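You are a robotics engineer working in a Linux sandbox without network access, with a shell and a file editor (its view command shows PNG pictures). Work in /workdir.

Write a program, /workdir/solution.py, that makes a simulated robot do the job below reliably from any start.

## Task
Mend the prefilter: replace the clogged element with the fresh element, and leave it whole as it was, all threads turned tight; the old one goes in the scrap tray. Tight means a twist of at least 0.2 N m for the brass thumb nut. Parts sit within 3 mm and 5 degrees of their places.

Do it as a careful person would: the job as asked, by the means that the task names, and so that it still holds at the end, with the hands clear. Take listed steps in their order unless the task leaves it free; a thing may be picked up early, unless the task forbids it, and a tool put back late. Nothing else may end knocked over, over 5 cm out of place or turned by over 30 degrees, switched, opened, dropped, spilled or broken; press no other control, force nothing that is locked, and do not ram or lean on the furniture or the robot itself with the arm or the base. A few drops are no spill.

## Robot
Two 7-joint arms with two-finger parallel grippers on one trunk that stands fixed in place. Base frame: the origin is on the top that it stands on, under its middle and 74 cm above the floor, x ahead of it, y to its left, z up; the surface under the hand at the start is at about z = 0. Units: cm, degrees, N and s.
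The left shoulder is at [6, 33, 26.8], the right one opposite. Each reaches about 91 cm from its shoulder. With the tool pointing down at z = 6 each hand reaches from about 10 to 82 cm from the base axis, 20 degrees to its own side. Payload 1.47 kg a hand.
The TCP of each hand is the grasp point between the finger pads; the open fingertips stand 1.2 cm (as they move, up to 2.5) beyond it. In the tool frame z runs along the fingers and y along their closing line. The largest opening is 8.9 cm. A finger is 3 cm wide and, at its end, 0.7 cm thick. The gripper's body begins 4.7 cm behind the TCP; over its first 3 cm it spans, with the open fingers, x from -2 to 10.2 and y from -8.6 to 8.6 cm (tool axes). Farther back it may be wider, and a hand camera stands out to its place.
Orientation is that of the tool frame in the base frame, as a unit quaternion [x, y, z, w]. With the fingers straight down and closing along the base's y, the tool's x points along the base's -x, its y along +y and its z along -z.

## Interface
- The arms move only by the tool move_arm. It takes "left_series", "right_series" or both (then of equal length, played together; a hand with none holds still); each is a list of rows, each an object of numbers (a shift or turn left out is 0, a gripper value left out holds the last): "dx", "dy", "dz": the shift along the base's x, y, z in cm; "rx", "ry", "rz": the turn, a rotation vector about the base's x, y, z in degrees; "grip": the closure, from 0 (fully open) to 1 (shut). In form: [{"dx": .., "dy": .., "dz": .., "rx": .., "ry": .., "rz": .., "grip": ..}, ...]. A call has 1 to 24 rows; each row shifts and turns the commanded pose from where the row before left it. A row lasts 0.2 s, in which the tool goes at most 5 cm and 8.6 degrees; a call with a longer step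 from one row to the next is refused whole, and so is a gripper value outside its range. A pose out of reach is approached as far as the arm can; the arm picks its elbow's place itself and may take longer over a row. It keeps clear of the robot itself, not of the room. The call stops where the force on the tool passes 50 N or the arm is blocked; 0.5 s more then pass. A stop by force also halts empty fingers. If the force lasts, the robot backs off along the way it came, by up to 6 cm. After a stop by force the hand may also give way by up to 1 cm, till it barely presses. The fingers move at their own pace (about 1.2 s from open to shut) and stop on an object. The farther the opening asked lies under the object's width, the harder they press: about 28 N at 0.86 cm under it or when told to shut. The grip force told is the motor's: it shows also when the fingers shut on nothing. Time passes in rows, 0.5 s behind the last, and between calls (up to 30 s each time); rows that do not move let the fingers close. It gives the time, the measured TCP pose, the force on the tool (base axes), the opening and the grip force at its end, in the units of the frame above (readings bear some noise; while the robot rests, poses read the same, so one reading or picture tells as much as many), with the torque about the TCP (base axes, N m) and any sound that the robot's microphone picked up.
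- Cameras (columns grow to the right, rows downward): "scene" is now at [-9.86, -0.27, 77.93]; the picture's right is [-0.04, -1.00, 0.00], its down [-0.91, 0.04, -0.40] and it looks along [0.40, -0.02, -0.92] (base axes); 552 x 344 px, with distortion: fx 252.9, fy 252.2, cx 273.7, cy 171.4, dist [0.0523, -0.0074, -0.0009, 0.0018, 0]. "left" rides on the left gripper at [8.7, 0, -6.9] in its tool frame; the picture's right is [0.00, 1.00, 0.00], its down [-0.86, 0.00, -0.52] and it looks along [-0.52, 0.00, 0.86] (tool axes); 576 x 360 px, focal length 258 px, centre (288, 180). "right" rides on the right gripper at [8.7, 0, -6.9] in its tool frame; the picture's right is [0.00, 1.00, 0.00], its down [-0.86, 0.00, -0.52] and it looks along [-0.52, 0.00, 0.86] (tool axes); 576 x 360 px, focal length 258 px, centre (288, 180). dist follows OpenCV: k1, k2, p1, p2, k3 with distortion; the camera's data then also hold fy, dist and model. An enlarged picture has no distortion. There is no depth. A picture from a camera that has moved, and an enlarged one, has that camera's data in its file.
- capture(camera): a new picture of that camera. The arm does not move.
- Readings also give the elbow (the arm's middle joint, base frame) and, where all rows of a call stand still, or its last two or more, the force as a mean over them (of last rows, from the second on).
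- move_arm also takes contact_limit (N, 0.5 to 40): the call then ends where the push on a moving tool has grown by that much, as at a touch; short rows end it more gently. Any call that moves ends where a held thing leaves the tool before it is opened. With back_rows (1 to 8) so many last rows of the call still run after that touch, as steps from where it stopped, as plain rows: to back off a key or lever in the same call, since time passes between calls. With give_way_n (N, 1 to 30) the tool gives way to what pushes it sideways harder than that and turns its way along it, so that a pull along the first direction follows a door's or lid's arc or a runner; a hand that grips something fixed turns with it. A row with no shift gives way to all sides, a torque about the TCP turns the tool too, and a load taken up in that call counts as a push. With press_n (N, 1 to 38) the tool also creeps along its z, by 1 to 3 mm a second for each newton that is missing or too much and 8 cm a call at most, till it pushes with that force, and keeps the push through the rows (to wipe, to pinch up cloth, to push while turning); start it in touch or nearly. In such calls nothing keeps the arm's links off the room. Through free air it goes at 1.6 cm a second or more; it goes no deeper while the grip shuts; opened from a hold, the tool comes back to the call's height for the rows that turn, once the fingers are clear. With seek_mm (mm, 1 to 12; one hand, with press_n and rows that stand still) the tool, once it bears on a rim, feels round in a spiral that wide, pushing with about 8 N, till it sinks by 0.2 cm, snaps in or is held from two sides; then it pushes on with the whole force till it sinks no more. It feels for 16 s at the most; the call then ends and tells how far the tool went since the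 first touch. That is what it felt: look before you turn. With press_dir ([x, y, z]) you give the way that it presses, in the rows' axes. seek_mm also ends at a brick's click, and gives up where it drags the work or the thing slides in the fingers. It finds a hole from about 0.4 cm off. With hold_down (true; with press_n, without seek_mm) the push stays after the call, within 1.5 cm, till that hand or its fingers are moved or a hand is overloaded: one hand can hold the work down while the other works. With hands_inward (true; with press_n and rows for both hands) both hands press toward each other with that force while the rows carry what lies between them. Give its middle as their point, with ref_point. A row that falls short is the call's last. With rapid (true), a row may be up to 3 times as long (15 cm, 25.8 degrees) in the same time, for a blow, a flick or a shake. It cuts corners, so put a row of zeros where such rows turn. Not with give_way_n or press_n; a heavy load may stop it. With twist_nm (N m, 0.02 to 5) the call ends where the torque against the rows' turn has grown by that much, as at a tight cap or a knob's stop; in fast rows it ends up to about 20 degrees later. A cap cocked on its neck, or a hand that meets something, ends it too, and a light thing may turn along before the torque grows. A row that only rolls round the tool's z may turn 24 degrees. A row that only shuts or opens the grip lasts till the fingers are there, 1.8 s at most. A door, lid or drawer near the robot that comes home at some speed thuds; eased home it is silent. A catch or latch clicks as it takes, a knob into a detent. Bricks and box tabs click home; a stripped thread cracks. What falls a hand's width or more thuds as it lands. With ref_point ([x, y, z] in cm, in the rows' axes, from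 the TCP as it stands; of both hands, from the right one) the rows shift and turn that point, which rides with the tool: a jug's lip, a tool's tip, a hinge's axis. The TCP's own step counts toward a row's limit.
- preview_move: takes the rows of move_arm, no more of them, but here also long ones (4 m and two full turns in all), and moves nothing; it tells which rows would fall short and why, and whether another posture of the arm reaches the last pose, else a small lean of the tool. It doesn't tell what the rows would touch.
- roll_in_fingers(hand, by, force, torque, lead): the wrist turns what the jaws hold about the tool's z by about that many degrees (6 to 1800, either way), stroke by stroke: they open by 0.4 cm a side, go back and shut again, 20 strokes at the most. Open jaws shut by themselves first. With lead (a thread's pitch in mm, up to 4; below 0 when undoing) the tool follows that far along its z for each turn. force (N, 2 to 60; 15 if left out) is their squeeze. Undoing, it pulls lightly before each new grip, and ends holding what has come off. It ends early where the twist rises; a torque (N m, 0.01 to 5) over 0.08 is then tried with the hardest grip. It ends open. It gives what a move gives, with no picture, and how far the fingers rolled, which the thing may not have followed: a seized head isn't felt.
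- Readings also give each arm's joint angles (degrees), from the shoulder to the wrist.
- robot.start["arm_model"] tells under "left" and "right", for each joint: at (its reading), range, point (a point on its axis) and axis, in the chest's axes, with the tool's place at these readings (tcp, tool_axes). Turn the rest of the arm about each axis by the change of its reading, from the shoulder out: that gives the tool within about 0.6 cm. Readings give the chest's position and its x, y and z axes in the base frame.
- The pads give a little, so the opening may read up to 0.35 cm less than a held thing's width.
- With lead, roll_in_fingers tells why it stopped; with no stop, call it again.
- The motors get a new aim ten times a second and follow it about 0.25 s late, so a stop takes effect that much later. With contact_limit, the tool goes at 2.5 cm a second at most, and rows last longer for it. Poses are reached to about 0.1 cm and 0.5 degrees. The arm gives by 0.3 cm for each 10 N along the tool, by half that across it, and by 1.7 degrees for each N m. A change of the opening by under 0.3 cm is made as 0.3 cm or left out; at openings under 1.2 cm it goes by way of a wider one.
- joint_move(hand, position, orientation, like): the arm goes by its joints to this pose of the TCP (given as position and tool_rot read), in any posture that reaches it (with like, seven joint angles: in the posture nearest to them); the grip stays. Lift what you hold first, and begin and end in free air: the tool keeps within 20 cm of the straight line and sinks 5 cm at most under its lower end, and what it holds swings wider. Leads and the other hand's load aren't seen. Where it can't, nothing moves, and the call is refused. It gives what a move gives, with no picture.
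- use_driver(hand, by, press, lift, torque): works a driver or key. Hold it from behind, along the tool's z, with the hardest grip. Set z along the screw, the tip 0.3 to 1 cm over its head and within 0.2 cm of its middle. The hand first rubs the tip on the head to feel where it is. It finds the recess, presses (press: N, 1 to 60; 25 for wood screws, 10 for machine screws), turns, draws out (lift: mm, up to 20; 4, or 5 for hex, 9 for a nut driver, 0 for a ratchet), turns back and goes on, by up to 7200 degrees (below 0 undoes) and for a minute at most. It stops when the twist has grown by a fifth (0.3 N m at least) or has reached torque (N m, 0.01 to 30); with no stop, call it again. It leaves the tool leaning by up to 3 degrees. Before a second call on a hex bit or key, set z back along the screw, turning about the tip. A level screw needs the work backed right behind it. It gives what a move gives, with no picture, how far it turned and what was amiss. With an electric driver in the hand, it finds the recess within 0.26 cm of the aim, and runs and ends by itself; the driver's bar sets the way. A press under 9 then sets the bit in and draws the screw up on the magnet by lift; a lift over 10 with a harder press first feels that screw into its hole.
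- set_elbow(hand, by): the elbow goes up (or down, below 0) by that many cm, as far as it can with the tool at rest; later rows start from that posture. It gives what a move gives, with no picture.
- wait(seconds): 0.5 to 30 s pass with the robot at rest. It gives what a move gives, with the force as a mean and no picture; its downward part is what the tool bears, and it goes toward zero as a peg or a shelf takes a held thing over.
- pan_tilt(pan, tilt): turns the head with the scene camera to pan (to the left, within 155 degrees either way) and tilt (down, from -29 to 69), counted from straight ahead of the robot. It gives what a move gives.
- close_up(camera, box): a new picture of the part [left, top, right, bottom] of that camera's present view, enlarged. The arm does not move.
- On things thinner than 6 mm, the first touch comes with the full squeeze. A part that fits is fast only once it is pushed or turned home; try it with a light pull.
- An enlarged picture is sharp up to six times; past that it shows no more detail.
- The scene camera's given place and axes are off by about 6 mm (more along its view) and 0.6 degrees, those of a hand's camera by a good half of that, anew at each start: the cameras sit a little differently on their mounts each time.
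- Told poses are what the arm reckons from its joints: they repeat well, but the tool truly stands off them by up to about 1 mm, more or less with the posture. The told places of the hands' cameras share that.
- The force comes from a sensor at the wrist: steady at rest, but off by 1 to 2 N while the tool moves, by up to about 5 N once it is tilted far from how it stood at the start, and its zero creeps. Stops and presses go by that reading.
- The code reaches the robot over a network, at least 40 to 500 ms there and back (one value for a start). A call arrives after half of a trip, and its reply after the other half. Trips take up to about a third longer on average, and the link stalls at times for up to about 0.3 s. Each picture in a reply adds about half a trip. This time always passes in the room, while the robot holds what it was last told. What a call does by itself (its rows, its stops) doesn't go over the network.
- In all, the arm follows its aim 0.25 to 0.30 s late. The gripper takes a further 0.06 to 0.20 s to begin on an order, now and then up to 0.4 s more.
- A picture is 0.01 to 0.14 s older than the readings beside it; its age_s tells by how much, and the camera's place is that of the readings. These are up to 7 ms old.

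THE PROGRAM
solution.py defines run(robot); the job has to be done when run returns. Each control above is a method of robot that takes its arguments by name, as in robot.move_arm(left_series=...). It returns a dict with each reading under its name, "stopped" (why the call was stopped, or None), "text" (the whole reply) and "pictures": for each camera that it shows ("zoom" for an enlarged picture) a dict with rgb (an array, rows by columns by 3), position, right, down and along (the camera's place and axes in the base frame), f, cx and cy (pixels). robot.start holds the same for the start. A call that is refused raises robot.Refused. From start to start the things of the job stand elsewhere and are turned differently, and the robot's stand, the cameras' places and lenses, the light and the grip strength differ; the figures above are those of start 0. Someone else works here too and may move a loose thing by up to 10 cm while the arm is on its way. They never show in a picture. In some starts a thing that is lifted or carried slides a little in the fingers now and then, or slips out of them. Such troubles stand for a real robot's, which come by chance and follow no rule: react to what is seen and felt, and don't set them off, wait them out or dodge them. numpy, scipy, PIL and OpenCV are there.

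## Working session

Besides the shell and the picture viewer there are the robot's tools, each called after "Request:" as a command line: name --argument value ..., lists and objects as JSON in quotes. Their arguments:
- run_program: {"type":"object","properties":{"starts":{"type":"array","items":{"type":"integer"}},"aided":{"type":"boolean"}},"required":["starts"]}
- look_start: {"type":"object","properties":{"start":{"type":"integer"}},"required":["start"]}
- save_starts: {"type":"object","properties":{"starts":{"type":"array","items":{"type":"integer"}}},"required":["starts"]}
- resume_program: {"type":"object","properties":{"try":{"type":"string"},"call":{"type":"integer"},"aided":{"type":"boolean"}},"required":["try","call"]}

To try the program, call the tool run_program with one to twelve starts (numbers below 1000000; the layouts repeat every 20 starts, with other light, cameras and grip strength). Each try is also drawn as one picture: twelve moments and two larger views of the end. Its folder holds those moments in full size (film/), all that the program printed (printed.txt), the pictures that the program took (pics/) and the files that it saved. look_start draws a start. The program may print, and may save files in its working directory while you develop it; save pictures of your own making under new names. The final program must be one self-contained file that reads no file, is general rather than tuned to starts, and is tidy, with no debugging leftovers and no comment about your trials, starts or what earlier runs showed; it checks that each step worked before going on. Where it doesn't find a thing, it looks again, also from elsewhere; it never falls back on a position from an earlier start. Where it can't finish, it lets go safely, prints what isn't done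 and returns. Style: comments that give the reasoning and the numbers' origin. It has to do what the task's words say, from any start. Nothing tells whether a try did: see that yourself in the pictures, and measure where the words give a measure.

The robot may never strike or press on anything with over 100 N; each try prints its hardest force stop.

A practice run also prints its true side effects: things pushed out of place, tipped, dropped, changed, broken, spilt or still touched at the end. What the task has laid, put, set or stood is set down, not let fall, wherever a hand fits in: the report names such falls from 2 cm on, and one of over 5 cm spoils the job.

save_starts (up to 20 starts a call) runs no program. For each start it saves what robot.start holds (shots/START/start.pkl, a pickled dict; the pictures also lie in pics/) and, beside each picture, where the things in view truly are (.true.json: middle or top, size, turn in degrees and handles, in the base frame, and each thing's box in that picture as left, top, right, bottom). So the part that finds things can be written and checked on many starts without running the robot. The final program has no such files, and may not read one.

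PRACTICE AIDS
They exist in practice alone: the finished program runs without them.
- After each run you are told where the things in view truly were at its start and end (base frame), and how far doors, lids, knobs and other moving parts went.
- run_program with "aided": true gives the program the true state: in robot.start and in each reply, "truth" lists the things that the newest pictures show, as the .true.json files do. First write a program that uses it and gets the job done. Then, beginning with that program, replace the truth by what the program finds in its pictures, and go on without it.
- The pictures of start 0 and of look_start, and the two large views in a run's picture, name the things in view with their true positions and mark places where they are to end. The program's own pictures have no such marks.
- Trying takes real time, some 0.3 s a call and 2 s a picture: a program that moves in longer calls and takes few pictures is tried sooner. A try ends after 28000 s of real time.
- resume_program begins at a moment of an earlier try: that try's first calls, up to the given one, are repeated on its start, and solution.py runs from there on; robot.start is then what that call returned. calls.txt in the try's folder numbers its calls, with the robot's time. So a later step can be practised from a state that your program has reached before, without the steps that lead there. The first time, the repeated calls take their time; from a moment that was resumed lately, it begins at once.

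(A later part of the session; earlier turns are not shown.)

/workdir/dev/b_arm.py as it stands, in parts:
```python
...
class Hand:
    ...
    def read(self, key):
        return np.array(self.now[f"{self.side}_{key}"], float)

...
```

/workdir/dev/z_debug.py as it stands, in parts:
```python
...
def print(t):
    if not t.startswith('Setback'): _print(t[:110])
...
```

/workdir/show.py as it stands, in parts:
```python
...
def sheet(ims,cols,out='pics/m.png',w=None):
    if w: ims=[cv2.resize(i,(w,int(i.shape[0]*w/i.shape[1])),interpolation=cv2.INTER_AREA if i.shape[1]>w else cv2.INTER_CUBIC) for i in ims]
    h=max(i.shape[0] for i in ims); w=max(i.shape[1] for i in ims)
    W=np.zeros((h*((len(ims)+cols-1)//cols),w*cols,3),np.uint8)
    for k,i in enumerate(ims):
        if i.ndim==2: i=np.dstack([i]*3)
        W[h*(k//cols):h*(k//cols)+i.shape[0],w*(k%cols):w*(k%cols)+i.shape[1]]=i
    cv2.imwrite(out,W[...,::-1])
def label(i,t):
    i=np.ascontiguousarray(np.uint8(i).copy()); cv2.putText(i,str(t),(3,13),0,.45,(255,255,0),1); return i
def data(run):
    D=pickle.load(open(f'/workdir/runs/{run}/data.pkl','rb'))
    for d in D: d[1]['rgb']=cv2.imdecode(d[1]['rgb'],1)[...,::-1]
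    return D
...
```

```bash
cd /workdir && sed -n 331,760p dev/e_job.py
```

```text
        top, floor = thing.point(kind.height), max(thing.hull()[:, 2].min(), 0.0)
        symmetric = kind.round and (thing.upright or tilt == 180)

        def around(point, phi, lean, aside=0.0):
            """The aim whose pads get round this point, while the fingertips stay 0.2 cm over the floor."""
            cos, sin = abs(unit(lean))
            aim = Aim(Aim(point, phi, lean).carry([aside, 0, 0]), phi, lean)
            depth = max(0.8, (floor + 0.2 + FINGER_TIP * cos + FINGER_HALF_WIDTH * sin - aim.pos[2]) / cos)
            return [aim.backed(depth)] if depth < FINGER_TIP + 0.05 else []

        if thing.upright:
            square = right and (thing.place == "home" or (floor < 0.01 and tilt == 0))
            for phi in self.rolls(top, angle + 90, 15 if kind.round else 180):
                yield 0.0, Grip(Aim(top + [0, 0, kind.above], phi), 2 * kind.head.radius, kind.head.soft, square=square)
        for phi in self.rolls(top, angle, 15 if symmetric or kind is NUT else 90 if kind.round else 180):
            off = 0.0 if symmetric else abs(wrap(phi - angle))
            skew = min(off, 180 - off)
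            endwise = kind is not NUT and skew > 45
            point = thing.point(kind.height / 2 if endwise else kind.waist)
            grip = Grip(None, kind.height if endwise else 2 * kind.body.radius, kind.body.soft)
            ways = list(itertools.product((0, -25, 25, 45), [0], (0.0, -1.0, 1.0) if kind.round else [0.0]))
            if righting and right and (off < 1 or (tilt == 180 and skew < 1)):
                ways += [(lean, turn, 0.0) for lean, turn in self.RIGHTING.get(tilt, [])]
            for lean, turn, aside in ways:
                under_bar = not kind.round and abs(wrap(lean + (tilt if off < 90 else -tilt))) < 55
                cost = 0.0 if turn else 1.5 + 0.01 * abs(lean) + 0.3 * (skew > 1) + 0.5 * abs(aside)
                yield from ((cost, grip._replace(aim=aim, turn=turn)) for aim in around(point, phi, lean, aside) if not under_bar)

    def grips(self, thing, righting):
        """The ways to take the thing, the best first; those like one that has just failed come later."""
        options = [(cost + self.strain(grip.aim, hand_shape(grip.opening, grip.aim.lean), (thing.name, "tray"))
                    + sum(abs(grip.aim.phi - miss.phi) < 35 and abs(grip.aim.lean - miss.lean) < 30 for miss in thing.misses), grip)
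                   for cost, grip in self.holds(thing, righting)]
        LOG("  grips", [(c, round(g.aim.phi - self.hand.outward(thing.xy)), g.aim.lean, g.turn) for c, g in sorted(options, key=lambda o: o[0])[:4]])
        if not options:
            raise OutOfReach(f"there is no way to grip the {thing.name}")
        return cheapest(options)

    def centred(self, thing, grip):
        """The grip on an upright thing, corrected by a last, close look at its top."""
        kind, top, phi = thing.kind, thing.point(thing.kind.height), grip.aim.phi
        found = []
        for end in [0] if kind.round else [-STUD_SPAN / 2, STUD_SPAN / 2]:
            guess, radius = top[:2] + end * unit(phi), kind.head.radius if kind.round else HOLE_RADIUS
            view = self.camera.look(at(guess, top[2]), radius + 1.2)
            found += find_discs(view, guess, 0.8, top[2], radius, 0.5, 0.12 if kind.round else 0.2)[:1]
        LOG("centred", thing.name, top, found)
        if len(found) < 2 - kind.round:
            raise Trouble(f"the {thing.name} is no longer where it was seen")
        if not kind.round:
            phi += wrap(bearing(found[1].xy - found[0].xy) - phi)
        thing.stand(np.mean([disc.xy for disc in found], 0), 0.0, phi - 90)
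        return grip._replace(aim=Aim(at(thing.xy, grip.aim.pos[2]), phi))

    def hold(self, thing, grip):
        """Note that the fingers have the thing, if their opening shows it."""
        hand = self.hand
        if not max(1.0, (grip.width - 0.3) * grip.soft) < hand.width < grip.width + 0.8:
            raise Trouble(f"the fingers missed the {thing.name}")
        hand.held, thing.misses = hand.width, []
        self.load, self.grip = thing, grip._replace(square=grip.square and abs(hand.width - grip.width) < 0.3)
        self.table.blocks.pop(thing.name, None)

    def take(self, thing, righting):
        measured = thing.place == "home"
        self.choose_hand(thing.xy, other=self.attempt % 4 == 3 and bool(thing.misses) and not measured)
        hand, grips = self.hand, self.grips(thing, righting)
        thing.misses.append(grips[0].aim)
        grip = grips[self.go_over([g.aim for g in grips], grips[0].opening + 1.0, (self.BACK, 12.0))]
        thing.misses[-1], thing.place = grip.aim, "astray" if measured else thing.place
        self.lower(grip.aim.backed(self.BACK - 1.0 * (grip.square and thing.kind is COVER)).pos)  # to see both its holes
        if grip.square and not measured:
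            grip = self.centred(thing, grip)
        hand.move(grip.aim.backed(3.0 if grip.square else self.BACK), grip.opening)
        if grip.square:
            hand.settle(grip.aim.backed(3.0))
        if hand.feel(grip.aim.pos, 6.0, 0.35):
            # Next to the plate a fingertip comes to rest on it, up to 1 cm early; the pads still reach the thing.
            if np.linalg.norm(hand.pos - grip.aim.pos) > 1.0:
                raise Trouble("something is in the fingers' way")
            hand.play([{"dz": 0.2}])
            grip = grip._replace(aim=hand.pose, turn=0.0, square=False)
        hand.grip(grip.width - 0.56 if grip.soft else 0.0)     # 16 N on plastic and pleats, else all 28 N
        LOG("grip", thing.name, hand.width, hand.force, grip.square, grip.turn, hand.joints.round())
        self.hold(thing, grip)
        if hand.feel(hand.aim + [0, 0, 3.5], 12.0):
            self.let_go("astray")
            raise Trouble(f"the {thing.name} is caught")

    def let_go(self, place):
        hand, thing, self.load = self.hand, self.load, None
        thing.place = place
        self.table.note(thing)
        hand.grip(self.grip.opening)
        hand.feel(hand.pose.backed(self.BACK).pos, 10.0, 2.0)

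    def put_down(self, spots, floor, place, sways=(0,)):
        """Set the load down at the spot, and with the roll and extra lean, for which the costs are least."""
        hand, thing, grip, kind = self.hand, self.load, self.grip, self.load.kind
        tilt = min(kind.rests, key=lambda rest: abs(thing.pose[4] - grip.turn - rest))
        heading = 0.0 if grip.turn else thing.pose[3] - grip.aim.phi    # of its tilt, from the hand's phi
        middle, empty, options = grip.aim.local(thing.pose[:3]), hand_shape(grip.opening), []
        for sway, (cost, xy) in itertools.product(sways, spots):
            lean = grip.aim.lean + grip.turn + sway
            shape = self.shape(grip.opening, lean)
            for phi in self.rolls(xy, hand.outward(xy)):
                aim = Aim(np.zeros(3), phi, lean)
                aim = aim._replace(pos=at(xy - aim.carry(middle)[:2], floor - aim.carry(shape)[:, 2].min()))
                total, roll = cost + 0.15 * abs(sway) + self.strain(aim, shape, ("tray",)), phi - hand.outward(xy)
                if lean > 20 and abs(roll) > 1:     # near the wrist's dead centre it spins, unless it stays in plane
                    total += (0.3 if abs(roll) > 40 else 1.0) + 0.5 * (roll > 0)
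                if tilt and place == "aside":       # it should lie so that the next grip can stand it up
                    righting = Aim(at(xy, 3.0), self.right.roll_to(phi + heading, xy), -33.0)
                    total += self.strain(righting, empty, hand=self.right)
                options.append((total, aim))
        aims = cheapest(options)
        aim = aims[self.go_over(aims)]
        slack = 1.3 if grip.square else 3.0     # after a rough grip it may hang lower than reckoned
        if hand.feel(aim.pos + [0, 0, slack + 0.3], 8.0, 2.0) or not hand.feel(aim.pos - [0, 0, 1.3], 3.0, 0.2):
            self.blocked.append(aim.carry(middle)[:2])
            raise Trouble("the table is not where it was expected")
        LOG("put_down", thing.name, hand.side, aim.carry(middle), hand.pos[2] - aim.pos[2], aim.phi - hand.outward(aim.pos), aim.lean, hand.joints.round(), min(o[0] for o in options))
        thing.stand(aim.carry(middle), floor, aim.phi + heading, tilt)
        self.let_go(place)
        if aim.lean:
            self.straighten()

    def straighten(self):
        """After a lean the arm may stand quite differently; bring it back to its usual posture."""
        hand = self.hand
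        hand.feel(at(hand.aim, max(hand.aim[2], 12.0)), 10.0, 2.0)
        hand.play(hand.rows([hand.pose.at_height(max(hand.aim[2], 28.0))], 3.0, 7.5))
        hand.repose(hand.aim, hand.pose.phi)

    def park(self):
        """Put the load aside on the table; the left hand keeps clear of the waiting right one."""
        avoid = [(xy, 10.0) for xy in self.blocked[-3:]] + [(self.RIGHT_ASIDE[:2], 19.0)] * (self.hand is self.left)
        self.put_down(self.table.free_spots(self.load, avoid), 0.0, "aside")

    def insert(self, xy, foot, rolls, entry, slack):
        """Lower the load from `entry` cm over its seat till it touches, which must be within `slack` of it.

        The play is only about 0.12 cm, so where it lands on a rim the places around are tried. They lie
        mostly along the fingers' width, since the grip centres a thing the other way.
        """
        hand, kind, shape = self.hand, self.load.kind, hand_shape(self.grip.opening)
        seat = at(xy, foot + kind.height + kind.above)
        aims = cheapest((self.strain(Aim(seat, phi), shape, ("filter",)), Aim(seat, phi)) for phi in rolls)
        aim = aims[self.go_over(aims)]
        for peck in [(0, 0), (0.17, 0), (-0.17, 0), (0, 0.15), (0, -0.15), (0.34, 0), (-0.34, 0)]:
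            over = Aim(seat + at(np.array(peck) @ axes(aim.phi), entry), aim.phi)
            self.lower(over.pos)
            hand.settle(over)
            touched = hand.feel(at(hand.aim, seat[2] - 0.4), 5.0, 0.2)
            LOG("insert", self.load.name, peck, touched, hand.pos[2] - seat[2], hand.force)
            if touched and hand.pos[2] < seat[2] + slack:
                return
            hand.feel(at(hand.aim, over.pos[2]), 15.0)
        raise Trouble(f"the {self.load.name} does not go in")


# ---------------------------------------------------------------- the nuts

class Threader(Handler):
    """Turns the thumb nuts, stroke by stroke, with the wrist following the thread."""

    NUT_OPENING = 3.6
    LEAD = PITCH * STROKE / 360     # how far one stroke moves a nut

    def __init__(self, robot):
        super().__init__(robot)
        self.seats = {}     # for each stud, what the camera reads for the height of a tight nut

    def first_roll(self, stud):
        """The phi from which an undoing stroke on this stud has most room."""
        shape, pos = hand_shape(self.NUT_OPENING), at(self.studs[stud], NUT_TOP + NUT.above)
        but = ("studs", *(thing.name for thing in self.things))
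        starts = self.hand.outward(pos) + np.arange(-WRIST_RANGE, WRIST_RANGE - STROKE + 1, 7.0)
        return min(starts, key=lambda phi: max(self.strain(Aim(pos, phi + turn), shape, but)
                                               for turn in np.linspace(0, STROKE, 9)))

    def come_to_nut(self, stud, phi):
        aim = Aim(at(self.studs[stud], NUT_TOP + NUT.above), phi)
        self.go_over([aim], self.NUT_OPENING)
        self.lower(aim.pos + [0, 0, 2.8])
        if self.hand.feel(aim.pos, 6.0, 0.35):
            raise Trouble("something is in the fingers' way")

    def nut_rise(self, stud):
        """How far the nut between the open fingers stands over its seat, by its rim's shift along the view."""
        xy, guess = self.studs[stud], self.hand.pos[2] - NUT.above
        view = self.camera.look(at(xy, guess), 2.6)
        discs = find_discs(view, xy, 1.0, guess, NUT.head.radius, 0.45)
        if not discs:
            raise Trouble("there is no nut on the stud")
        away = xy - view.origin[:2]
        share = (discs[0].xy - view.origin[:2]) @ away / (away @ away)
        top = view.origin[2] - (view.origin[2] - guess) / share
        return top - self.seats.setdefault(stud, top)

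    def roll(self, angle, pitch):
        count = max(1, math.ceil(abs(angle) / 23.01))
        return [{"rz": angle / count, "dz": pitch * angle / count / 360}] * count

    def stroke(self, stud, rise, phi, angle, pitch=PITCH, after=()):
        """Swing the open fingers back to phi, shut them on the nut and turn it."""
        hand, aim = self.hand, Aim(at(self.studs[stud], NUT_TOP + NUT.above + rise), phi)
        back = phi - hand.pose.phi
        if hand.width < self.NUT_OPENING - 0.4 or abs(back) > 2:
            relax = {"dz": float(min(0.0, aim.pos[2] - hand.aim[2]))}
            hand.play([relax, {"grip": closure(self.NUT_OPENING)}, *self.roll(back, 0.0)])
        trim = as_row(aim.pos - hand.pos, aim.rot * hand.rot.inv())
        if hand.play([trim, {"grip": 1.0}, *self.roll(angle, pitch), *after]):
            raise Trouble("the nut could not be turned")
        if abs(hand.width - 2 * NUT.head.radius) > 0.3:
            raise Trouble("the fingers missed the nut")

    def unscrew(self, nut, stud):
        """After each stroke the hand rises 0.3 cm: the thread pulls back with 3 to 7 N, a free nut does not."""
        self.use(self.right)
        hand, phi, nut.place = self.hand, self.first_roll(stud), "astray"
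        self.come_to_nut(stud, phi + STROKE)
        rise, unloaded = self.nut_rise(stud), hand.force[2]
        for count in range(24):     # the thread holds for some 14 strokes
            self.stroke(stud, min(rise + count * self.LEAD, 0.8), phi, STROKE, after=[{"dz": 0.3}, {}, {}, {}])
            if hand.force[2] > unloaded - 2.5 and not hand.feel(at(hand.aim, STUD_TOP + 3.6), 6.0, 0.2):
                LOG("unscrewed", count + 1, rise, hand.width)
                nut.stand(hand.aim, hand.aim[2] - NUT.above - NUT.height)
                return self.hold(nut, Grip(hand.pose, 2 * NUT.head.radius, False, square=True))
        raise Trouble("the nut does not come off")

    def run_down(self, stud):
        """Start the nut in the hand on its stud and turn it down to just over its seat.

        The thread begins 0.65 cm over the seat; a nut that lands on the stud's end stops at 1.0 or more.
        """
        hand, nut, phi = self.hand, self.load, self.first_roll(stud) + STROKE
        self.insert(self.studs[stud], BAR_TOP, [phi], 2.2, 0.88)
        hand.play([{"dz": -0.08}, *self.roll(-STROKE, PITCH)])
        self.load, nut.place = None, "astray"
        nut.stand(self.studs[stud], BAR_TOP)
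        before = math.inf
        while True:
            hand.grip(self.NUT_OPENING)
            rise = self.nut_rise(stud)
            LOG("rise", rise)
            if rise < 0.04 or rise > before - 0.04:
                break
            before, angle = rise, min(360 * (rise - 0.025) / PITCH, 4 * STROKE)
            count = math.ceil(angle / STROKE)
            for k in range(count):
                self.stroke(stud, rise - k * self.LEAD, phi, -angle / count)
        if abs(rise) > 0.15:
            raise Trouble("the nut does not run down to its seat")
        nut.place = "home"
        self.table.note(nut)

    def twist(self, stud):
        """Turn the nut on till the pads slip round it; gives the twist that it then bears.

        The twist swings as the pads pass over the knurls, so it is read through one knurl's 30 degrees.
        """
        self.use(self.right)
        hand, phi = self.hand, self.first_roll(stud) + STROKE
        self.come_to_nut(stud, phi)
        zero, twists = hand.read("ft_torque")[2], []
        self.stroke(stud, 0.0, phi, 40 - STROKE, pitch=0.0)
        for _ in range(10):
            hand.play([{"rz": -3.0}])
            twists.append(hand.read("ft_torque")[2] - zero)
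        hand.grip(self.NUT_OPENING)
        rise = self.nut_rise(stud)
        LOG("twist", stud, zero, np.array(twists), np.mean(sorted(twists)[-3:]), rise)
        if abs(rise) > 0.15:
            raise Trouble("a nut is not on its seat")
        return float(np.mean(sorted(twists)[-3:]))


# ---------------------------------------------------------------- the job

class Job(Threader):
    """The steps. Each can be repeated after any mishap, since it starts from where its part then is."""

    ATTEMPTS, SEARCHES = 12, 3

    def lift(self, thing, righting=True):
        if thing.place != "home":
            self.locate(thing)
        studs = [k for k, xy in enumerate(self.studs) if apart(thing.xy, xy) < 0.6 and thing.pose[2] > BAR_TOP]
        if thing.kind is NUT and studs:
            self.unscrew(thing, studs[0])
        else:
            self.take(thing, righting)

    def put_aside(self, thing):
        if thing.place != "aside":
            self.lift(thing)
            self.park()

    def fetch(self, thing, square=True):
        """Get the thing into the right hand. From standing on its head in a corner, a square grip takes three regrips."""
        for _ in range(5):
            self.lift(thing, square)
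            if self.hand is self.right and (self.grip.square or not square):
                return
            self.park()
        raise Trouble(f"the {thing.name} does not stand up")

    def in_tray(self, thing):
        hull = thing.hull()
        return self.tray.gap(hull * [1, 1, 0]).max() < 0.3 and hull[:, 2].min() < TRAY_FLOOR + 1.0

    def scrap(self):
        old = self.old
        if len(old.misses) > 2 and self.in_tray(old):   # it fell in by itself, and lies where no fingers fit
            old.place = "tray"
        if old.place != "tray":
            self.fetch(old, square=False)
            self.search_tray(self.tray.xy)
            tray = self.tray
            spots = [(0.3 * math.hypot(*shift), tray.xy + np.array(shift) @ axes(tray.angle))
                     for shift in itertools.product((0, -2, 2, -3.8, 3.8), (0, -2.2, 2.2))]
            self.put_down(spots, TRAY_FLOOR, "tray", (0, -12, -24))    # leaning, the hand reaches nearer to its shoulder
        self.search_tray(self.tray.xy)
        self.locate(old)
        if not self.in_tray(old):
            old.place = "astray"
            raise Trouble("the clogged element is not inside the tray")

    def fit_element(self):
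        fresh = self.fresh
        if fresh.place != "home":
            self.fetch(fresh)
            # On the spigot's end it would stop 1.5 cm high.
            self.insert(self.centre, SOCKET_FLOOR, self.rolls(self.centre), 3.0, 0.7)
            fresh.stand(self.centre, SOCKET_FLOOR)
            self.let_go("home")
        self.locate(fresh)
        if np.linalg.norm(fresh.point(FRESH.height) - at(self.centre, SOCKET_FLOOR + FRESH.height)) > 0.7:
            fresh.place = "astray"
            raise Trouble("the fresh element is not in its socket")

    def fit_cover(self):
        cover = self.cover
        if cover.place == "astray":     # in its fall it may have hit the element
            self.put_aside(cover)
        if self.attempt:
            self.fit_element()
        self.fetch(cover)
        # With its bowl on the socket's lip it would stop 0.5 cm high, on the studs' ends 2.4 cm.
        self.insert(self.centre, SOCKET_FLOOR, self.rolls(self.centre, self.axis, 180), 6.0, 0.3)
        cover.stand(self.centre, SOCKET_FLOOR, self.axis - 90)
        self.let_go("home")

    def fit_nut(self, stud):
        self.fetch(self.nuts[stud])
        self.run_down(stud)

    def tighten(self):
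        """Tightening one nut eases the other, so both are tried in turn till both bear over 0.2 N m."""
        for done in range(6):
            if min([self.twist(stud) for stud in (1, 0)]) > 0.22 and done:
                return
        raise Trouble("the nuts do not get tight")

    def regroup(self):
        """After a mishap: set down what is still held, or else open the fingers and rise."""
        hand = self.hand
        if self.load and hand.held:
            return self.park()
        if self.load:
            self.load.stand(hand.pos, 0.0)
            self.load.place, self.load = "astray", None
        hand.grip(max(hand.width + 1.0, 4.4))
        if hand.aim[2] < CRUISE:
            hand.feel(hand.pose.backed(self.BACK).pos, 10.0, 2.0)
        if abs(hand.pose.lean) > 5:
            self.straighten()
        if self.attempt > 1:    # whatever keeps going wrong, it may be the arm's posture
            self.stand_aside()

    def persist(self, step):
        """Repeat a step till it works; tells if it has."""
        searches = 0
        for self.attempt in range(self.ATTEMPTS):
            try:
                if self.attempt:
                    self.regroup()
                step()
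                return True
            except (Trouble, self.robot.Refused) as trouble:
                LOG("TROUBLE", trouble)
                print(f"Setback: {trouble}")
                searches += isinstance(trouble, Lost)
                if searches == self.SEARCHES:
                    break
        return False

    def do(self):
        steps = {
            "move the left arm away": lambda: self.rest_left(self.left.pose.phi + (-70 if self.left.joints[6] > 0 else 90)),
            "find the filter, the tray and the fresh element": self.survey,
            "take the first nut off": lambda: self.put_aside(self.nuts[0]),
            "take the second nut off": lambda: self.put_aside(self.nuts[1]),
            "take the cover off": lambda: self.put_aside(self.cover),
            "put the clogged element in the tray": self.scrap,
            "fit the fresh element": self.fit_element,
            "fit the cover": self.fit_cover,
            "fit the first nut": lambda: self.fit_nut(0),
            "fit the second nut": lambda: self.fit_nut(1),
            "tighten the nuts": self.tighten,
            "see that the clogged element is still in the tray": self.scrap,
        }
        left = list(steps)
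        while left and self.persist(steps[left[0]]):
            MARK(left[0])
            left.pop(0)
        self.persist(self.regroup)
        self.persist(self.stand_aside)
        print("Not done: " + "; ".join(left) + "." if left else "The filter is mended.")


def run(robot):
    Job(robot).do()
```

```bash
cd /workdir && cat dev/z_debug.py dev/inj.py sm.py fl.sh show.py ed.py; ls runs
```

```text
# ======== development only ========
import pickle
np.set_printoptions(suppress=True, precision=2, linewidth=220)
_LOG, _DATA, _STATE = [], [], {"calls": 0, "truth": [], "time": 0}
def _fmt(a):
    if isinstance(a, (float, np.floating)): return f"{a:.2f}"
    if isinstance(a, np.ndarray): return "[" + " ".join(_fmt(float(x)) for x in a.ravel()) + "]"
    if isinstance(a, (list, tuple)): return "(" + " ".join(_fmt(x) for x in a) + ")"
    return str(a)[:600]
def LOG(*a):
    _LOG.append(f"{_STATE['calls']:4d} {_STATE['time']:6.1f} " + " ".join(_fmt(x) for x in a))
def MARK(t):
    LOG("DONE", t); globals().get("_INJ", {})["step"] = 0
def TRUTH(thing, xy):
    c = [t for t in _STATE["truth"] if thing.name.split()[-1 if thing.kind is NUT else 0] in t["name"] and "centre" in t]
    if not c: return "TRUE none"
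    t = min(c, key=lambda t: apart(t["centre"], xy)); return ("TRUE", t["centre"], t["yaw"], t["tilt"])
def _keep(f):
    def g(self, *a, **k):
        v = f(self, *a, **k)
        jpg = cv2.imencode(".jpg", np.uint8(v.rgb)[..., ::-1], [cv2.IMWRITE_JPEG_QUALITY, 96, cv2.IMWRITE_JPEG_SAMPLING_FACTOR, cv2.IMWRITE_JPEG_SAMPLING_FACTOR_444])[1]
        _DATA.append((_STATE["calls"], dict(rgb=jpg, position=v.origin, right=v.axes[0], down=v.axes[1], along=v.axes[2], f=v.focus[0], fy=v.focus[1], cx=v.centre[0], cy=v.centre[1], dist=v.dist), _STATE["truth"]))
        return v
    return g
HandCamera.look, HeadCamera.look = _keep(HandCamera.look), _keep(HeadCamera.look)
class _Spy:
    def __init__(self, robot): self._r, self.start, self.Refused = robot, robot.start, robot.Refused
    def __getattr__(self, name):
        def f(**k):
            _STATE["calls"] += 1
            r = getattr(self._r, name)(**k)
            _STATE["time"] = r.get("time", _STATE["time"])
            if name in ("capture", "close_up"):
                _STATE["truth"] = r.get("truth", [])
            elif name == "preview_move":
                if "every row is in reach" not in r["text"]: LOG("   ? preview", r["text"].replace("\n", " ")[:200])
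            else:
                e = [l for l in r["text"].split("\n") if not l.startswith(("left", "right_", "right joints", "chest", "head", "time")) or "out of reach" in l]
                e = [l for l in e if "as was asked" not in l and "amount asked" not in l and not (name == "set_elbow") and "as at a touch" not in l and "stops so far" not in l]
                if e: LOG("   !", name, " | ".join(l[:130] for l in e))
            return r
        return f
_run = run
_print = print
def print(t):
    if not t.startswith('Setback'): _print(t[:110])
def run(robot):
    import traceback
    spy = _STATE["robot"] = _Spy(robot)
    try:
        _run(spy)
    except Exception:
        LOG(traceback.format_exc()[-900:].replace("\n", " / ")); print(traceback.format_exc()[-500:])
    open("log.txt", "w").write("\n".join(_LOG) + "\n")
    pickle.dump(_DATA, open("data.pkl", "wb"))


# ======== fault injection (practice only) ========
import random
_INJ = {"left": 6, "rng": None, "step": 0}
_play = Hand.play
def _play_inj(self, rows, **options):
    if _INJ["rng"] is None: _INJ["rng"] = random.Random(int(self.robot.start["pictures"]["scene"]["rgb"].sum()) + 1)
    rng = _INJ["rng"]
    moving = sum(abs(r.get(k, 0)) for r in rows for k in ("dx", "dy", "dz")) > 4
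    if self.held and _INJ["left"] and _INJ["step"] < 2 and moving and self.pos[2] > 12 and rng.random() < 0.3:
        _INJ["left"] -= 1; _INJ["step"] += 1
        k = rng.choice([0, rng.randrange(len(rows))]) if not options else 0
        held, self.held = self.held, None
        rows = [dict(r) for r in rows[:k + (2 if options else 4)]]; rows[k]["grip"] = closure(held + 2.5)
        _play(self, rows + [{}] * 3, **options)
        LOG("INJECT", self.pos, self.pose.lean)
        self.held = held
        return _play(self, [{"grip": closure(held - 0.6)}])
    return _play(self, rows, **options)
Hand.play = _play_inj
"""sm.py run-prefix : compact story of each try"""
import sys,glob,re
for d in sorted(glob.glob(f'/workdir/runs/{sys.argv[1]}*')):
    out=[]; L=open(d+'/log.txt').read().split('\n')
    for l in L:
        m=re.match(r'\s*(\d+)\s+([\d.]+)\s+(.*)',l)
        if not m: continue
        c,t,r=m.groups()
        n=lambda s:[float(x) for x in re.findall(r'-?\d+\.?\d*',s)]
        if r.startswith('INJECT'): v=n(r); out.append(f'\n  {c} DROP({v[0]:.0f},{v[1]:.0f},{v[2]:.0f})')
        elif r.startswith('TROUBLE') and 'slipped' not in r: out.append(f'[{c} {r[8:60]}]')
        elif r.startswith('examine'):
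            a=re.match(r'examine (.*?) (left|right) (-?[\d.]+) \[(.*?)\] (.*)',r); p=n(a[4]); tr=n(a[5].split('((')[0]) if 'none' not in a[5][:12] else None
            e=((p[0]-tr[0])**2+(p[1]-tr[1])**2+(p[2]-tr[2])**2)**.5 if tr and len(tr)>4 else 99
            ok=e<.6 and abs(abs(p[4])-tr[4])<20
            out.append(f"ex{'L' if a[2]=='left' else ''}{a[3][1:]}"+(f"t{tr[4]:.0f}" if ok and tr[4]>3 else '' if ok else f"!({p[0]:.0f},{p[1]:.0f},{p[2]:.1f},t{p[4]:.0f}"+(f" e{e:.1f} t{tr[4]:.0f})" if e<3 else ")")))
        elif r.startswith('grip '):
            a=re.search(r'(True|False) (\S+)',r); out.append('G' if a[1]=='True' else 'g'+(a[2] if float(a[2]) else ''))
        elif r.startswith('put_down'):
            v=n(r); out.append(f"p{'L' if ' left ' in r else ''}"+(f"{v[3]:+.1f}" if abs(v[3])>.5 else ''))
        elif r.startswith('insert'): out.append('i')
        elif r.startswith('DONE'): out.append('|')
        elif 'Traceback' in r or 'Error' in r: out.append('EXC '+r[-300:])
        elif r.startswith('!') and 'thud' not in r and 'click' not in r: out.append(f'<{c} {r[11:75]}>')
    print('==',d[14:],L[-2][:11],open(d+'/printed.txt').read().strip().split('\n')[-1][:70]); print(' '.join(out).replace('| | ','||').replace('| |','||'))
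#!/bin/sh
# fl.sh run from to [width]
awk -v a=${2:-0} -v b=${3:-99999} '$1>=a && $1<=b' runs/$1/log.txt | grep -vE "guesses|\? preview|stops so far| rise |  grips|go_over|centred" | cut -c1-${4:-170}
import pickle,sys,numpy as np,cv2
def sheet(ims,cols,out='pics/m.png',w=None):
    if w: ims=[cv2.resize(i,(w,int(i.shape[0]*w/i.shape[1])),interpolation=cv2.INTER_AREA if i.shape[1]>w else cv2.INTER_CUBIC) for i in ims]
    h=max(i.shape[0] for i in ims); w=max(i.shape[1] for i in ims)
    W=np.zeros((h*((len(ims)+cols-1)//cols),w*cols,3),np.uint8)
    for k,i in enumerate(ims):
        if i.ndim==2: i=np.dstack([i]*3)
        W[h*(k//cols):h*(k//cols)+i.shape[0],w*(k%cols):w*(k%cols)+i.shape[1]]=i
    cv2.imwrite(out,W[...,::-1])
def label(i,t):
    i=np.ascontiguousarray(np.uint8(i).copy()); cv2.putText(i,str(t),(3,13),0,.45,(255,255,0),1); return i
def data(run):
    D=pickle.load(open(f'/workdir/runs/{run}/data.pkl','rb'))
    for d in D: d[1]['rgb']=cv2.imdecode(d[1]['rgb'],1)[...,::-1]
    return D
def load():
    g={}
    for f in 'a_head b_arm c_see d_table e_job'.split(): exec(open(f'/workdir/dev/{f}.py').read(),g)
    np.set_printoptions(suppress=True,precision=2,linewidth=200)
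    g['LOG']=lambda *a:None; g['TRUTH']=lambda *a:None
    return {k:v for k,v in g.items() if not k.startswith('__')}
def sub(f,*pairs):
    s=open('/workdir/dev/'+f).read()
    for a,b in pairs:
        assert s.count(a)==1,(f,a,s.count(a))
        s=s.replace(a,b)
    open('/workdir/dev/'+f,'w').write(s)
def block(f,a,b,new):
    s=open('/workdir/dev/'+f).read()
    i=s.index(a); j=s.index(b,i) if b else len(s)
    open('/workdir/dev/'+f,'w').write(s[:i]+new+s[j:])
002_start1
003_start12
004_start12
005_start12
006_start0
007_start0
008_start0
009_start0
010_start0
011_start0
012_start0
013_start10
013_start6
013_start8
014_start20
014_start21
014_start22
014_start23
014_start24
014_start25
014_start26
014_start27
014_start28
014_start29
014_start30
014_start31
015_start1
016_start0
017_start0
018_start0
019_start0
019_start10
019_start3
020_start0
020_start1
020_start10
020_start12
020_start13
020_start14
020_start15
020_start16
020_start17
020_start18
020_start19
020_start3
021_start15
022_start1
022_start17
022_start32
022_start33
022_start34
022_start35
022_start36
022_start38
022_start39
022_start42
022_start44
022_start45
023_start0
024_start0
025_start0
025_start3
026_start1
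026_start10
026_start13
026_start15
026_start16
026_start19
027_start1
027_start10
027_start12
027_start15
028_start10
029_start1
029_start10
030_start10
030_start12
030_start15
030_start3
```

```bash
cd /workdir && python3 - <<'E'
s=open('sm.py').read()
s=s.replace("elif r.startswith('!') and 'thud' not in r and 'click' not in r:","elif r.startswith('!') and 'thud' not in r and 'click' not in r and 'hardest press' not in r.split('|')[0]:")
s=s.replace("print(' '.join(out).replace('| | ','||').replace('| |','||'))","t=' '.join(out).replace('| | ','||').replace('| |','||'); N=int(sys.argv[2]) if len(sys.argv)>2 else 1500; print(t if len(t)<N else t[:N*2//3]+' ...... '+t[-N//3:])")
open('sm.py','w').write(s)
s=open('dev/z_debug.py').read()
s=s.replace('and "stops so far" not in l]','and "stops so far" not in l and "hardest press" not in l]')
open('dev/z_debug.py','w').write(s)
s=open('fl.sh').read()
s=s.replace('stops so far','stops so far|! [a-z_]* *[Tt]he hardest press')
open('fl.sh','w').write(s)
E
awk '$1>=425 && $1<=470' runs/030_start3/log.txt | grep -v "guesses" | cut -c1-260; sed -n 450,470p runs/030_start3/calls.txt | cut -c1-250
```

```text
 425  851.0 go_over 0 ([31.26 -19.32 20.79] 67.00 0.00) z 25.30 2
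 428  855.7 go_over 0 ([20.90 -24.62 20.79] 127.00 0.00) z 20.79 2
 430  858.3 examine cover right 0.00 [29.70 -23.00 2.40 355.09 90.00 0.00] (TRUE (20.00 26.20 2.40) -65.00 90) ()
 431  858.3 go_over 0 ([23.24 -22.52 20.79] 127.00 0.00) z 20.79 2
 434  860.6 go_over 0 ([33.60 -17.22 20.79] 67.00 0.00) z 20.79 2
 436  863.3 examine cover right 0.00 [32.03 -20.90 3.70 160.97 0.00 0.00] (TRUE (20.00 26.20 2.40) -65.00 90) ()
 437  863.3 go_over 0 ([20.13 24.63 26.00] 27.00 0.00) z 26.00 2
 441  869.4 go_over 0 ([17.83 22.67 20.79] -13.00 0.00) z 20.79 2
 445  876.6 go_over 0 ([15.06 15.10 20.79] 167.00 0.00) z 20.79 2
 448  883.2 examine cover right 0.50 [14.16 23.62 2.70 23.59 96.98 -12.79] (TRUE (20.00 26.20 2.40) -65.00 90) ((0.45 90) (0.44 90) (0.31 180) (0.24 180) (0.19 173))
 449  883.2    ? preview right hand would fall short: row 4, 5, 6, 7, 8 (row 4: the arm would meet the other arm; short by 2.6 cm and 20.0 degrees; another posture of the arm reaches the last pose)
 450  883.2 go_over 0 ([22.96 28.36 20.79] 47.00 0.00) z 20.79 3
 455  893.5 go_over 0 ([22.33 16.74 20.79] -13.00 0.00) z 20.79 2
 457  896.3 examine cover right 0.51 [20.23 26.12 2.55 200.01 84.19 6.98] (TRUE (20.00 26.20 2.40) -65.00 90) ((0.49 82) (0.48 91) (0.34 90) (0.33 179) (0.29 180) (0.25 0) (0.25 0))
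 458  896.3 go_over 0 ([16.13 -1.64 26.00] 67.00 0.00) z 26.00 2
 461  902.9 go_over 0 ([7.20 -17.32 20.79] 87.00 0.00) z 20.79 2
 465  909.6 go_over 0 ([-4.35 -18.72 20.79] 147.00 0.00) z 20.79 2
 466  911.8    ! move_arm the right forearm leant on something, up to 32 N | hardest press of base, trunk or arm so far: 226 N | stopped in row 3 (right hand): the arm was blocked (forearm on something outside); the commanded pose is now the measured one
 466  911.8 TROUBLE stopped in row 3 (right hand): the arm was blocked (forearm on something outside); the commanded pose is now the measured one
 467  913.0    ! move_arm hardest press of base, trunk or arm so far: 226 N
 469  915.0    ! move_arm hardest press of base, trunk or arm so far: 226 N
 470  917.5    ! move_arm hardest press of base, trunk or arm so far: 226 N
450 886.5 s preview_move
451 890.5 s move_arm
452 892.5 s move_arm
453 893.5 s set_elbow
454 893.7 s close_up
455 893.9 s preview_move
456 896.3 s move_arm
457 896.4 s close_up
458 900.0 s preview_move
459 902.9 s move_arm
460 903.0 s close_up
461 905.2 s preview_move
462 907.5 s move_arm
463 909.6 s set_elbow
464 909.7 s close_up
465 909.9 s preview_move
466 911.8 s move_arm
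467 913.0 s move_arm
468 913.1 s preview_move
469 915.0 s move_arm
470 917.5 s move_arm
```

```bash
cd /workdir && python3 sm.py 030_start3 1800; grep -n "INJECT" runs/030_start3/log.txt; grep -n "INJECT" runs/030_start15/log.txt
```

```text
== 030_start3 1361 2571.0 Not done: fit the cover; fit the first nut; fit the second nut; tighte
||p | p | G 
  136 DROP(26,10,24) ex.63 g p | G 
  173 DROP(17,-12,20) ex.72 g 
  193 DROP(19,-8,22) ex.72t66 g p ex.73t89 | ex.77 G i i ex.63 | ex.73 G 
  302 DROP(30,25,24) ex.22!(25,24,3.9,t192) ex.48!(26,11,8.7,t178) ex.50!(27,11,7.7,t180) ex.49!(27,11,7.8,t182) ex.44!(23,9,8.0,t178) ex.49!(27,11,7.8,t178) ex.50!(27,11,7.8,t178) ex.44!(14,23,2.3,t90) ex.42!(28,12,13.8,t181) ex.45!(22,4,6.5,t180) ex.47!(27,11,7.7,t180) ex.50!(27,11,8.2,t180) ex.47!(29,13,9.1,t179) ex.47!(25,11,7.7,t180) ex.00!(30,-23,2.4,t90) ex.00!(32,-21,3.7,t0) ex.50!(14,24,2.7,t97) ex.51t90 <466 the right forearm leant on something, up to 32 N | hardest press> [466 stopped in row 3 (right hand): the arm was blocked (] ex.21!(26,25,3.9,t192) ex.49!(25,10,8.3,t182) ex.50!(26,11,8.6,t182) ex.48!(26,10,7.7,t179) ex.47!(27,13,7.8,t180) ex.47!(27,13,7.8,t177) ex.45!(26,6,8.7,t178) ex.50!(30,13,11.5,t180) ex.47!(26,11,8.1,t180) ex.50!(27,11,7.7,t180) ex.49!(26,14,10.9,t180) ex.45!(26,10,7.9,t173) ex.41!(24,9,7.8,t180) ex.46!(23,5,7.9,t180) ex.49!(25,10,8.1,t178) ex.00!(32,-23,3.7,t0) ex.00!(35,-23,2.4,t90) ex.56!(14,24,2.7,t95) [649 the place is out of reach] ex.47!(14,24,2.2,t90) ex.46!(25,10,8.2,t179) ex.46!(25,1 ...... !(25,17,3.5,t95) ex.61!(23,19,2.3,t92) g [1222 the fingers missed the cover] <1226 right hand out of reach, approached as far as the arm can: row 4> ex.60!(23,19,2.4,t95) ex.45!(25,11,10.0,t182) g [1260 the fingers missed the cover] <1264 right hand out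 of reach, approached as far as the arm can: row 4> ex.62!(23,19,2.5,t95) g [1282 the fingers missed the cover] ex.59!(23,19,2.2,t90) ex.48!(25,16,4.3,t97) ex.57!(24,18,2.4,t90) g [1324 the fingers missed the cover] <1328 right hand out of reach, approached as far as the arm can: row 4> ex.62!(23,19,2.4,t93) g [1351 the fingers missed the cover]
23: 136  319.1 INJECT [26.46 10.16 23.57] -0.04
43: 173  389.8 INJECT [17.20 -11.58 19.67] -0.00
55: 193  424.4 INJECT [18.92 -7.70 22.43] -0.00
106: 302  593.2 INJECT [29.55 25.35 23.59] 0.03
960:1163 2174.5 INJECT [28.85 26.36 18.03] -25.00
12:  72  160.1 INJECT [24.48 7.70 17.70] 0.03
59: 178  376.6 INJECT [28.09 16.03 17.66] 0.09
94: 266  534.3 INJECT [15.75 -11.17 23.32] -5.33
151: 376  707.0 INJECT [34.08 -20.92 22.96] 0.13
```

```bash
cd /workdir && awk '$1>=300 && $1<=345' runs/030_start3/log.txt | cut -c1-230 | head -40; cat > t11.py <<'E'
from show import *
import sys
D=data(sys.argv[1]); a,b=int(sys.argv[2]),int(sys.argv[3])
ims=[label(d[1]['rgb'],d[0]) for d in D if a<=d[0]<=b]
print(len(ims)); sheet(ims[:int(sys.argv[4]) if len(sys.argv)>4 else 12],3,w=576)
E
python3 t11.py 030_start3 303 335
```

```text
 301  591.1 go_over 0 ([26.49 10.21 12.70] 44.92 0.00) z 23.55 2
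 302  593.2 INJECT [29.55 25.35 23.59] 0.03
 303  594.6 TROUBLE it slipped out of the fingers
 305  595.9 go_over 0 ([27.14 28.54 20.79] 127.00 0.00) z 20.79 2
 309  599.8 go_over 0 ([33.52 25.84 20.79] 7.00 0.00) z 20.79 2
 311  604.0   guesses cover [29.55 25.35] 3.48 ((0.37 [26.00 24.40 3.70 56.80 180.00]) (0.30 [26.00 26.00 3.70 85.20 180.00]) (0.28 [31.00 21.80 2.40 217.80 90.00]))
 311  604.0   guesses cover [29.55 25.35] 3.48 ((0.23 [29.80 21.80 2.40 227.30 90.00]) (0.22 [30.20 21.80 2.40 307.70 90.00]) (0.21 [31.60 21.80 2.40 213.10 90.00]))
 311  604.0 examine cover right 0.22 [24.98 23.74 3.85 45.19 191.63 0.00] (TRUE (20.00 26.20 2.40) -65.00 90) ((0.15 180))
 312  604.0    ? preview right hand would fall short: row 2 (row 2: the arm is stretched; short by 3.1 cm and 0.0 degrees; no clear posture reaches the last pose from here; it does with the tool turned by [12.0, -9.0, 0.0] de
 313  604.0 go_over 0 ([28.00 6.00 36.00] 60.57 0.00) z 36.00 2
 319  612.5   guesses cover [19.05 26.22] 5.00 ((0.49 [20.20 26.50 2.40 208.30 90.00]) (0.42 [14.60 23.20 2.40 28.40 90.00]) (0.39 [23.70 28.60 3.70 118.40 180.00]))
 320  612.5   guesses cover [28.86 8.16] 5.00 ((0.54 [23.50 9.50 8.90 137.30 90.00]) (0.54 [24.90 10.20 6.40 137.30 90.00]) (0.52 [26.70 9.50 7.70 123.10 180.00]))
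 321  612.5   guesses cover [40.00 20.36] 5.00 ((0.38 [36.00 15.50 3.70 127.80 180.00]) (0.38 [35.30 17.30 3.70 123.10 180.00]) (0.25 [35.10 18.30 2.40 284.10 90.00]))
 322  612.5   guesses cover [42.96 12.62] 5.00 ((0.31 [38.10 14.30 3.70 94.70 180.00]) (0.23 [38.10 13.30 2.40 113.60 90.00]) (0.21 [38.10 15.90 3.70 127.80 180.00]))
 323  612.5   guesses cover [18.93 -12.74] 5.00 ((0.25 [15.40 -10.40 2.40 132.60 90.00]) (0.23 [18.20 -9.00 2.40 47.30 90.00]) (0.22 [15.70 -14.80 2.40 222.50 90.00]))
 324  612.5 go_over 0 ([27.43 9.99 20.79] 7.00 0.00) z 20.79 2
 327  621.2 go_over 0 ([21.05 12.70 20.79] 127.00 0.00) z 20.79 2
 329  626.1   guesses cover [23.46 9.51] 3.48 ((0.55 [24.90 9.30 10.20 108.90 180.00]) (0.53 [29.50 8.60 10.20 137.30 180.00]) (0.53 [26.50 10.20 10.20 132.60 180.00]))
 329  626.1   guesses cover [23.46 9.51] 3.48 ((0.57 [24.90 11.60 6.40 132.60 90.00]) (0.52 [23.00 13.70 10.20 132.60 180.00]) (0.51 [31.80 4.20 8.90 52.10 90.00]))
 329  626.1 examine cover right 0.48 [25.87 10.74 8.68 131.95 177.67 0.00] (TRUE (20.00 26.20 2.40) -65.00 90) ((0.44 182) (0.43 178) (0.40 180) (0.36 92) (0.36 180) (0.29 90) (0.28 178))
 330  626.1 go_over 0 ([23.46 13.93 20.79] 127.00 0.00) z 20.79 2
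 333  637.1 go_over 0 ([29.84 11.22 20.79] 7.00 0.00) z 20.79 2
 335  641.4   guesses cover [25.87 10.74] 3.48 ((0.57 [25.40 12.00 6.40 132.60 90.00]) (0.53 [23.30 13.90 10.20 137.30 180.00]) (0.52 [26.70 10.90 7.70 137.30 180.00]))
 335  641.4   guesses cover [25.87 10.74] 3.48 ((0.56 [29.30 11.30 10.20 108.90 180.00]) (0.55 [23.30 9.10 7.70 123.10 180.00]) (0.55 [29.50 11.30 10.20 151.50 180.00]))
 335  641.4 examine cover right 0.50 [26.65 10.93 7.73 137.30 180.00 0.00] (TRUE (20.00 26.20 2.40) -65.00 90) ((0.40 178) (0.39 180) (0.39 180) (0.38 182) (0.31 180) (0.29 180) (0.28 90))
 336  641.4 go_over 0 ([30.70 9.99 20.79] 7.00 0.00) z 20.79 2
 339  651.9 go_over 0 ([24.32 12.70 20.79] 127.00 0.00) z 20.79 2
 341  656.0   guesses cover [26.73 9.51] 3.48 ((0.54 [24.40 9.50 10.20 113.60 180.00]) (0.54 [23.30 9.30 7.70 123.10 180.00]) (0.54 [29.30 11.30 10.20 104.20 180.00]))
 341  656.0   guesses cover [26.73 9.51] 3.48 ((0.57 [25.40 11.80 6.40 137.30 90.00]) (0.54 [24.40 13.00 10.20 118.40 180.00]) (0.51 [27.20 10.20 7.70 137.30 180.00]))
 341  656.0 examine cover right 0.49 [26.83 11.06 7.78 134.43 181.78 0.00] (TRUE (20.00 26.20 2.40) -65.00 90) ((0.48 178) (0.46 175) (0.42 181) (0.40 181) (0.39 180) (0.32 180) (0.29 91))
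 342  656.0 go_over 0 ([24.42 14.26 20.79] 127.00 0.00) z 20.79 2
 345  667.2 go_over 0 ([30.80 11.55 20.79] 7.00 0.00) z 20.79 2
12
```

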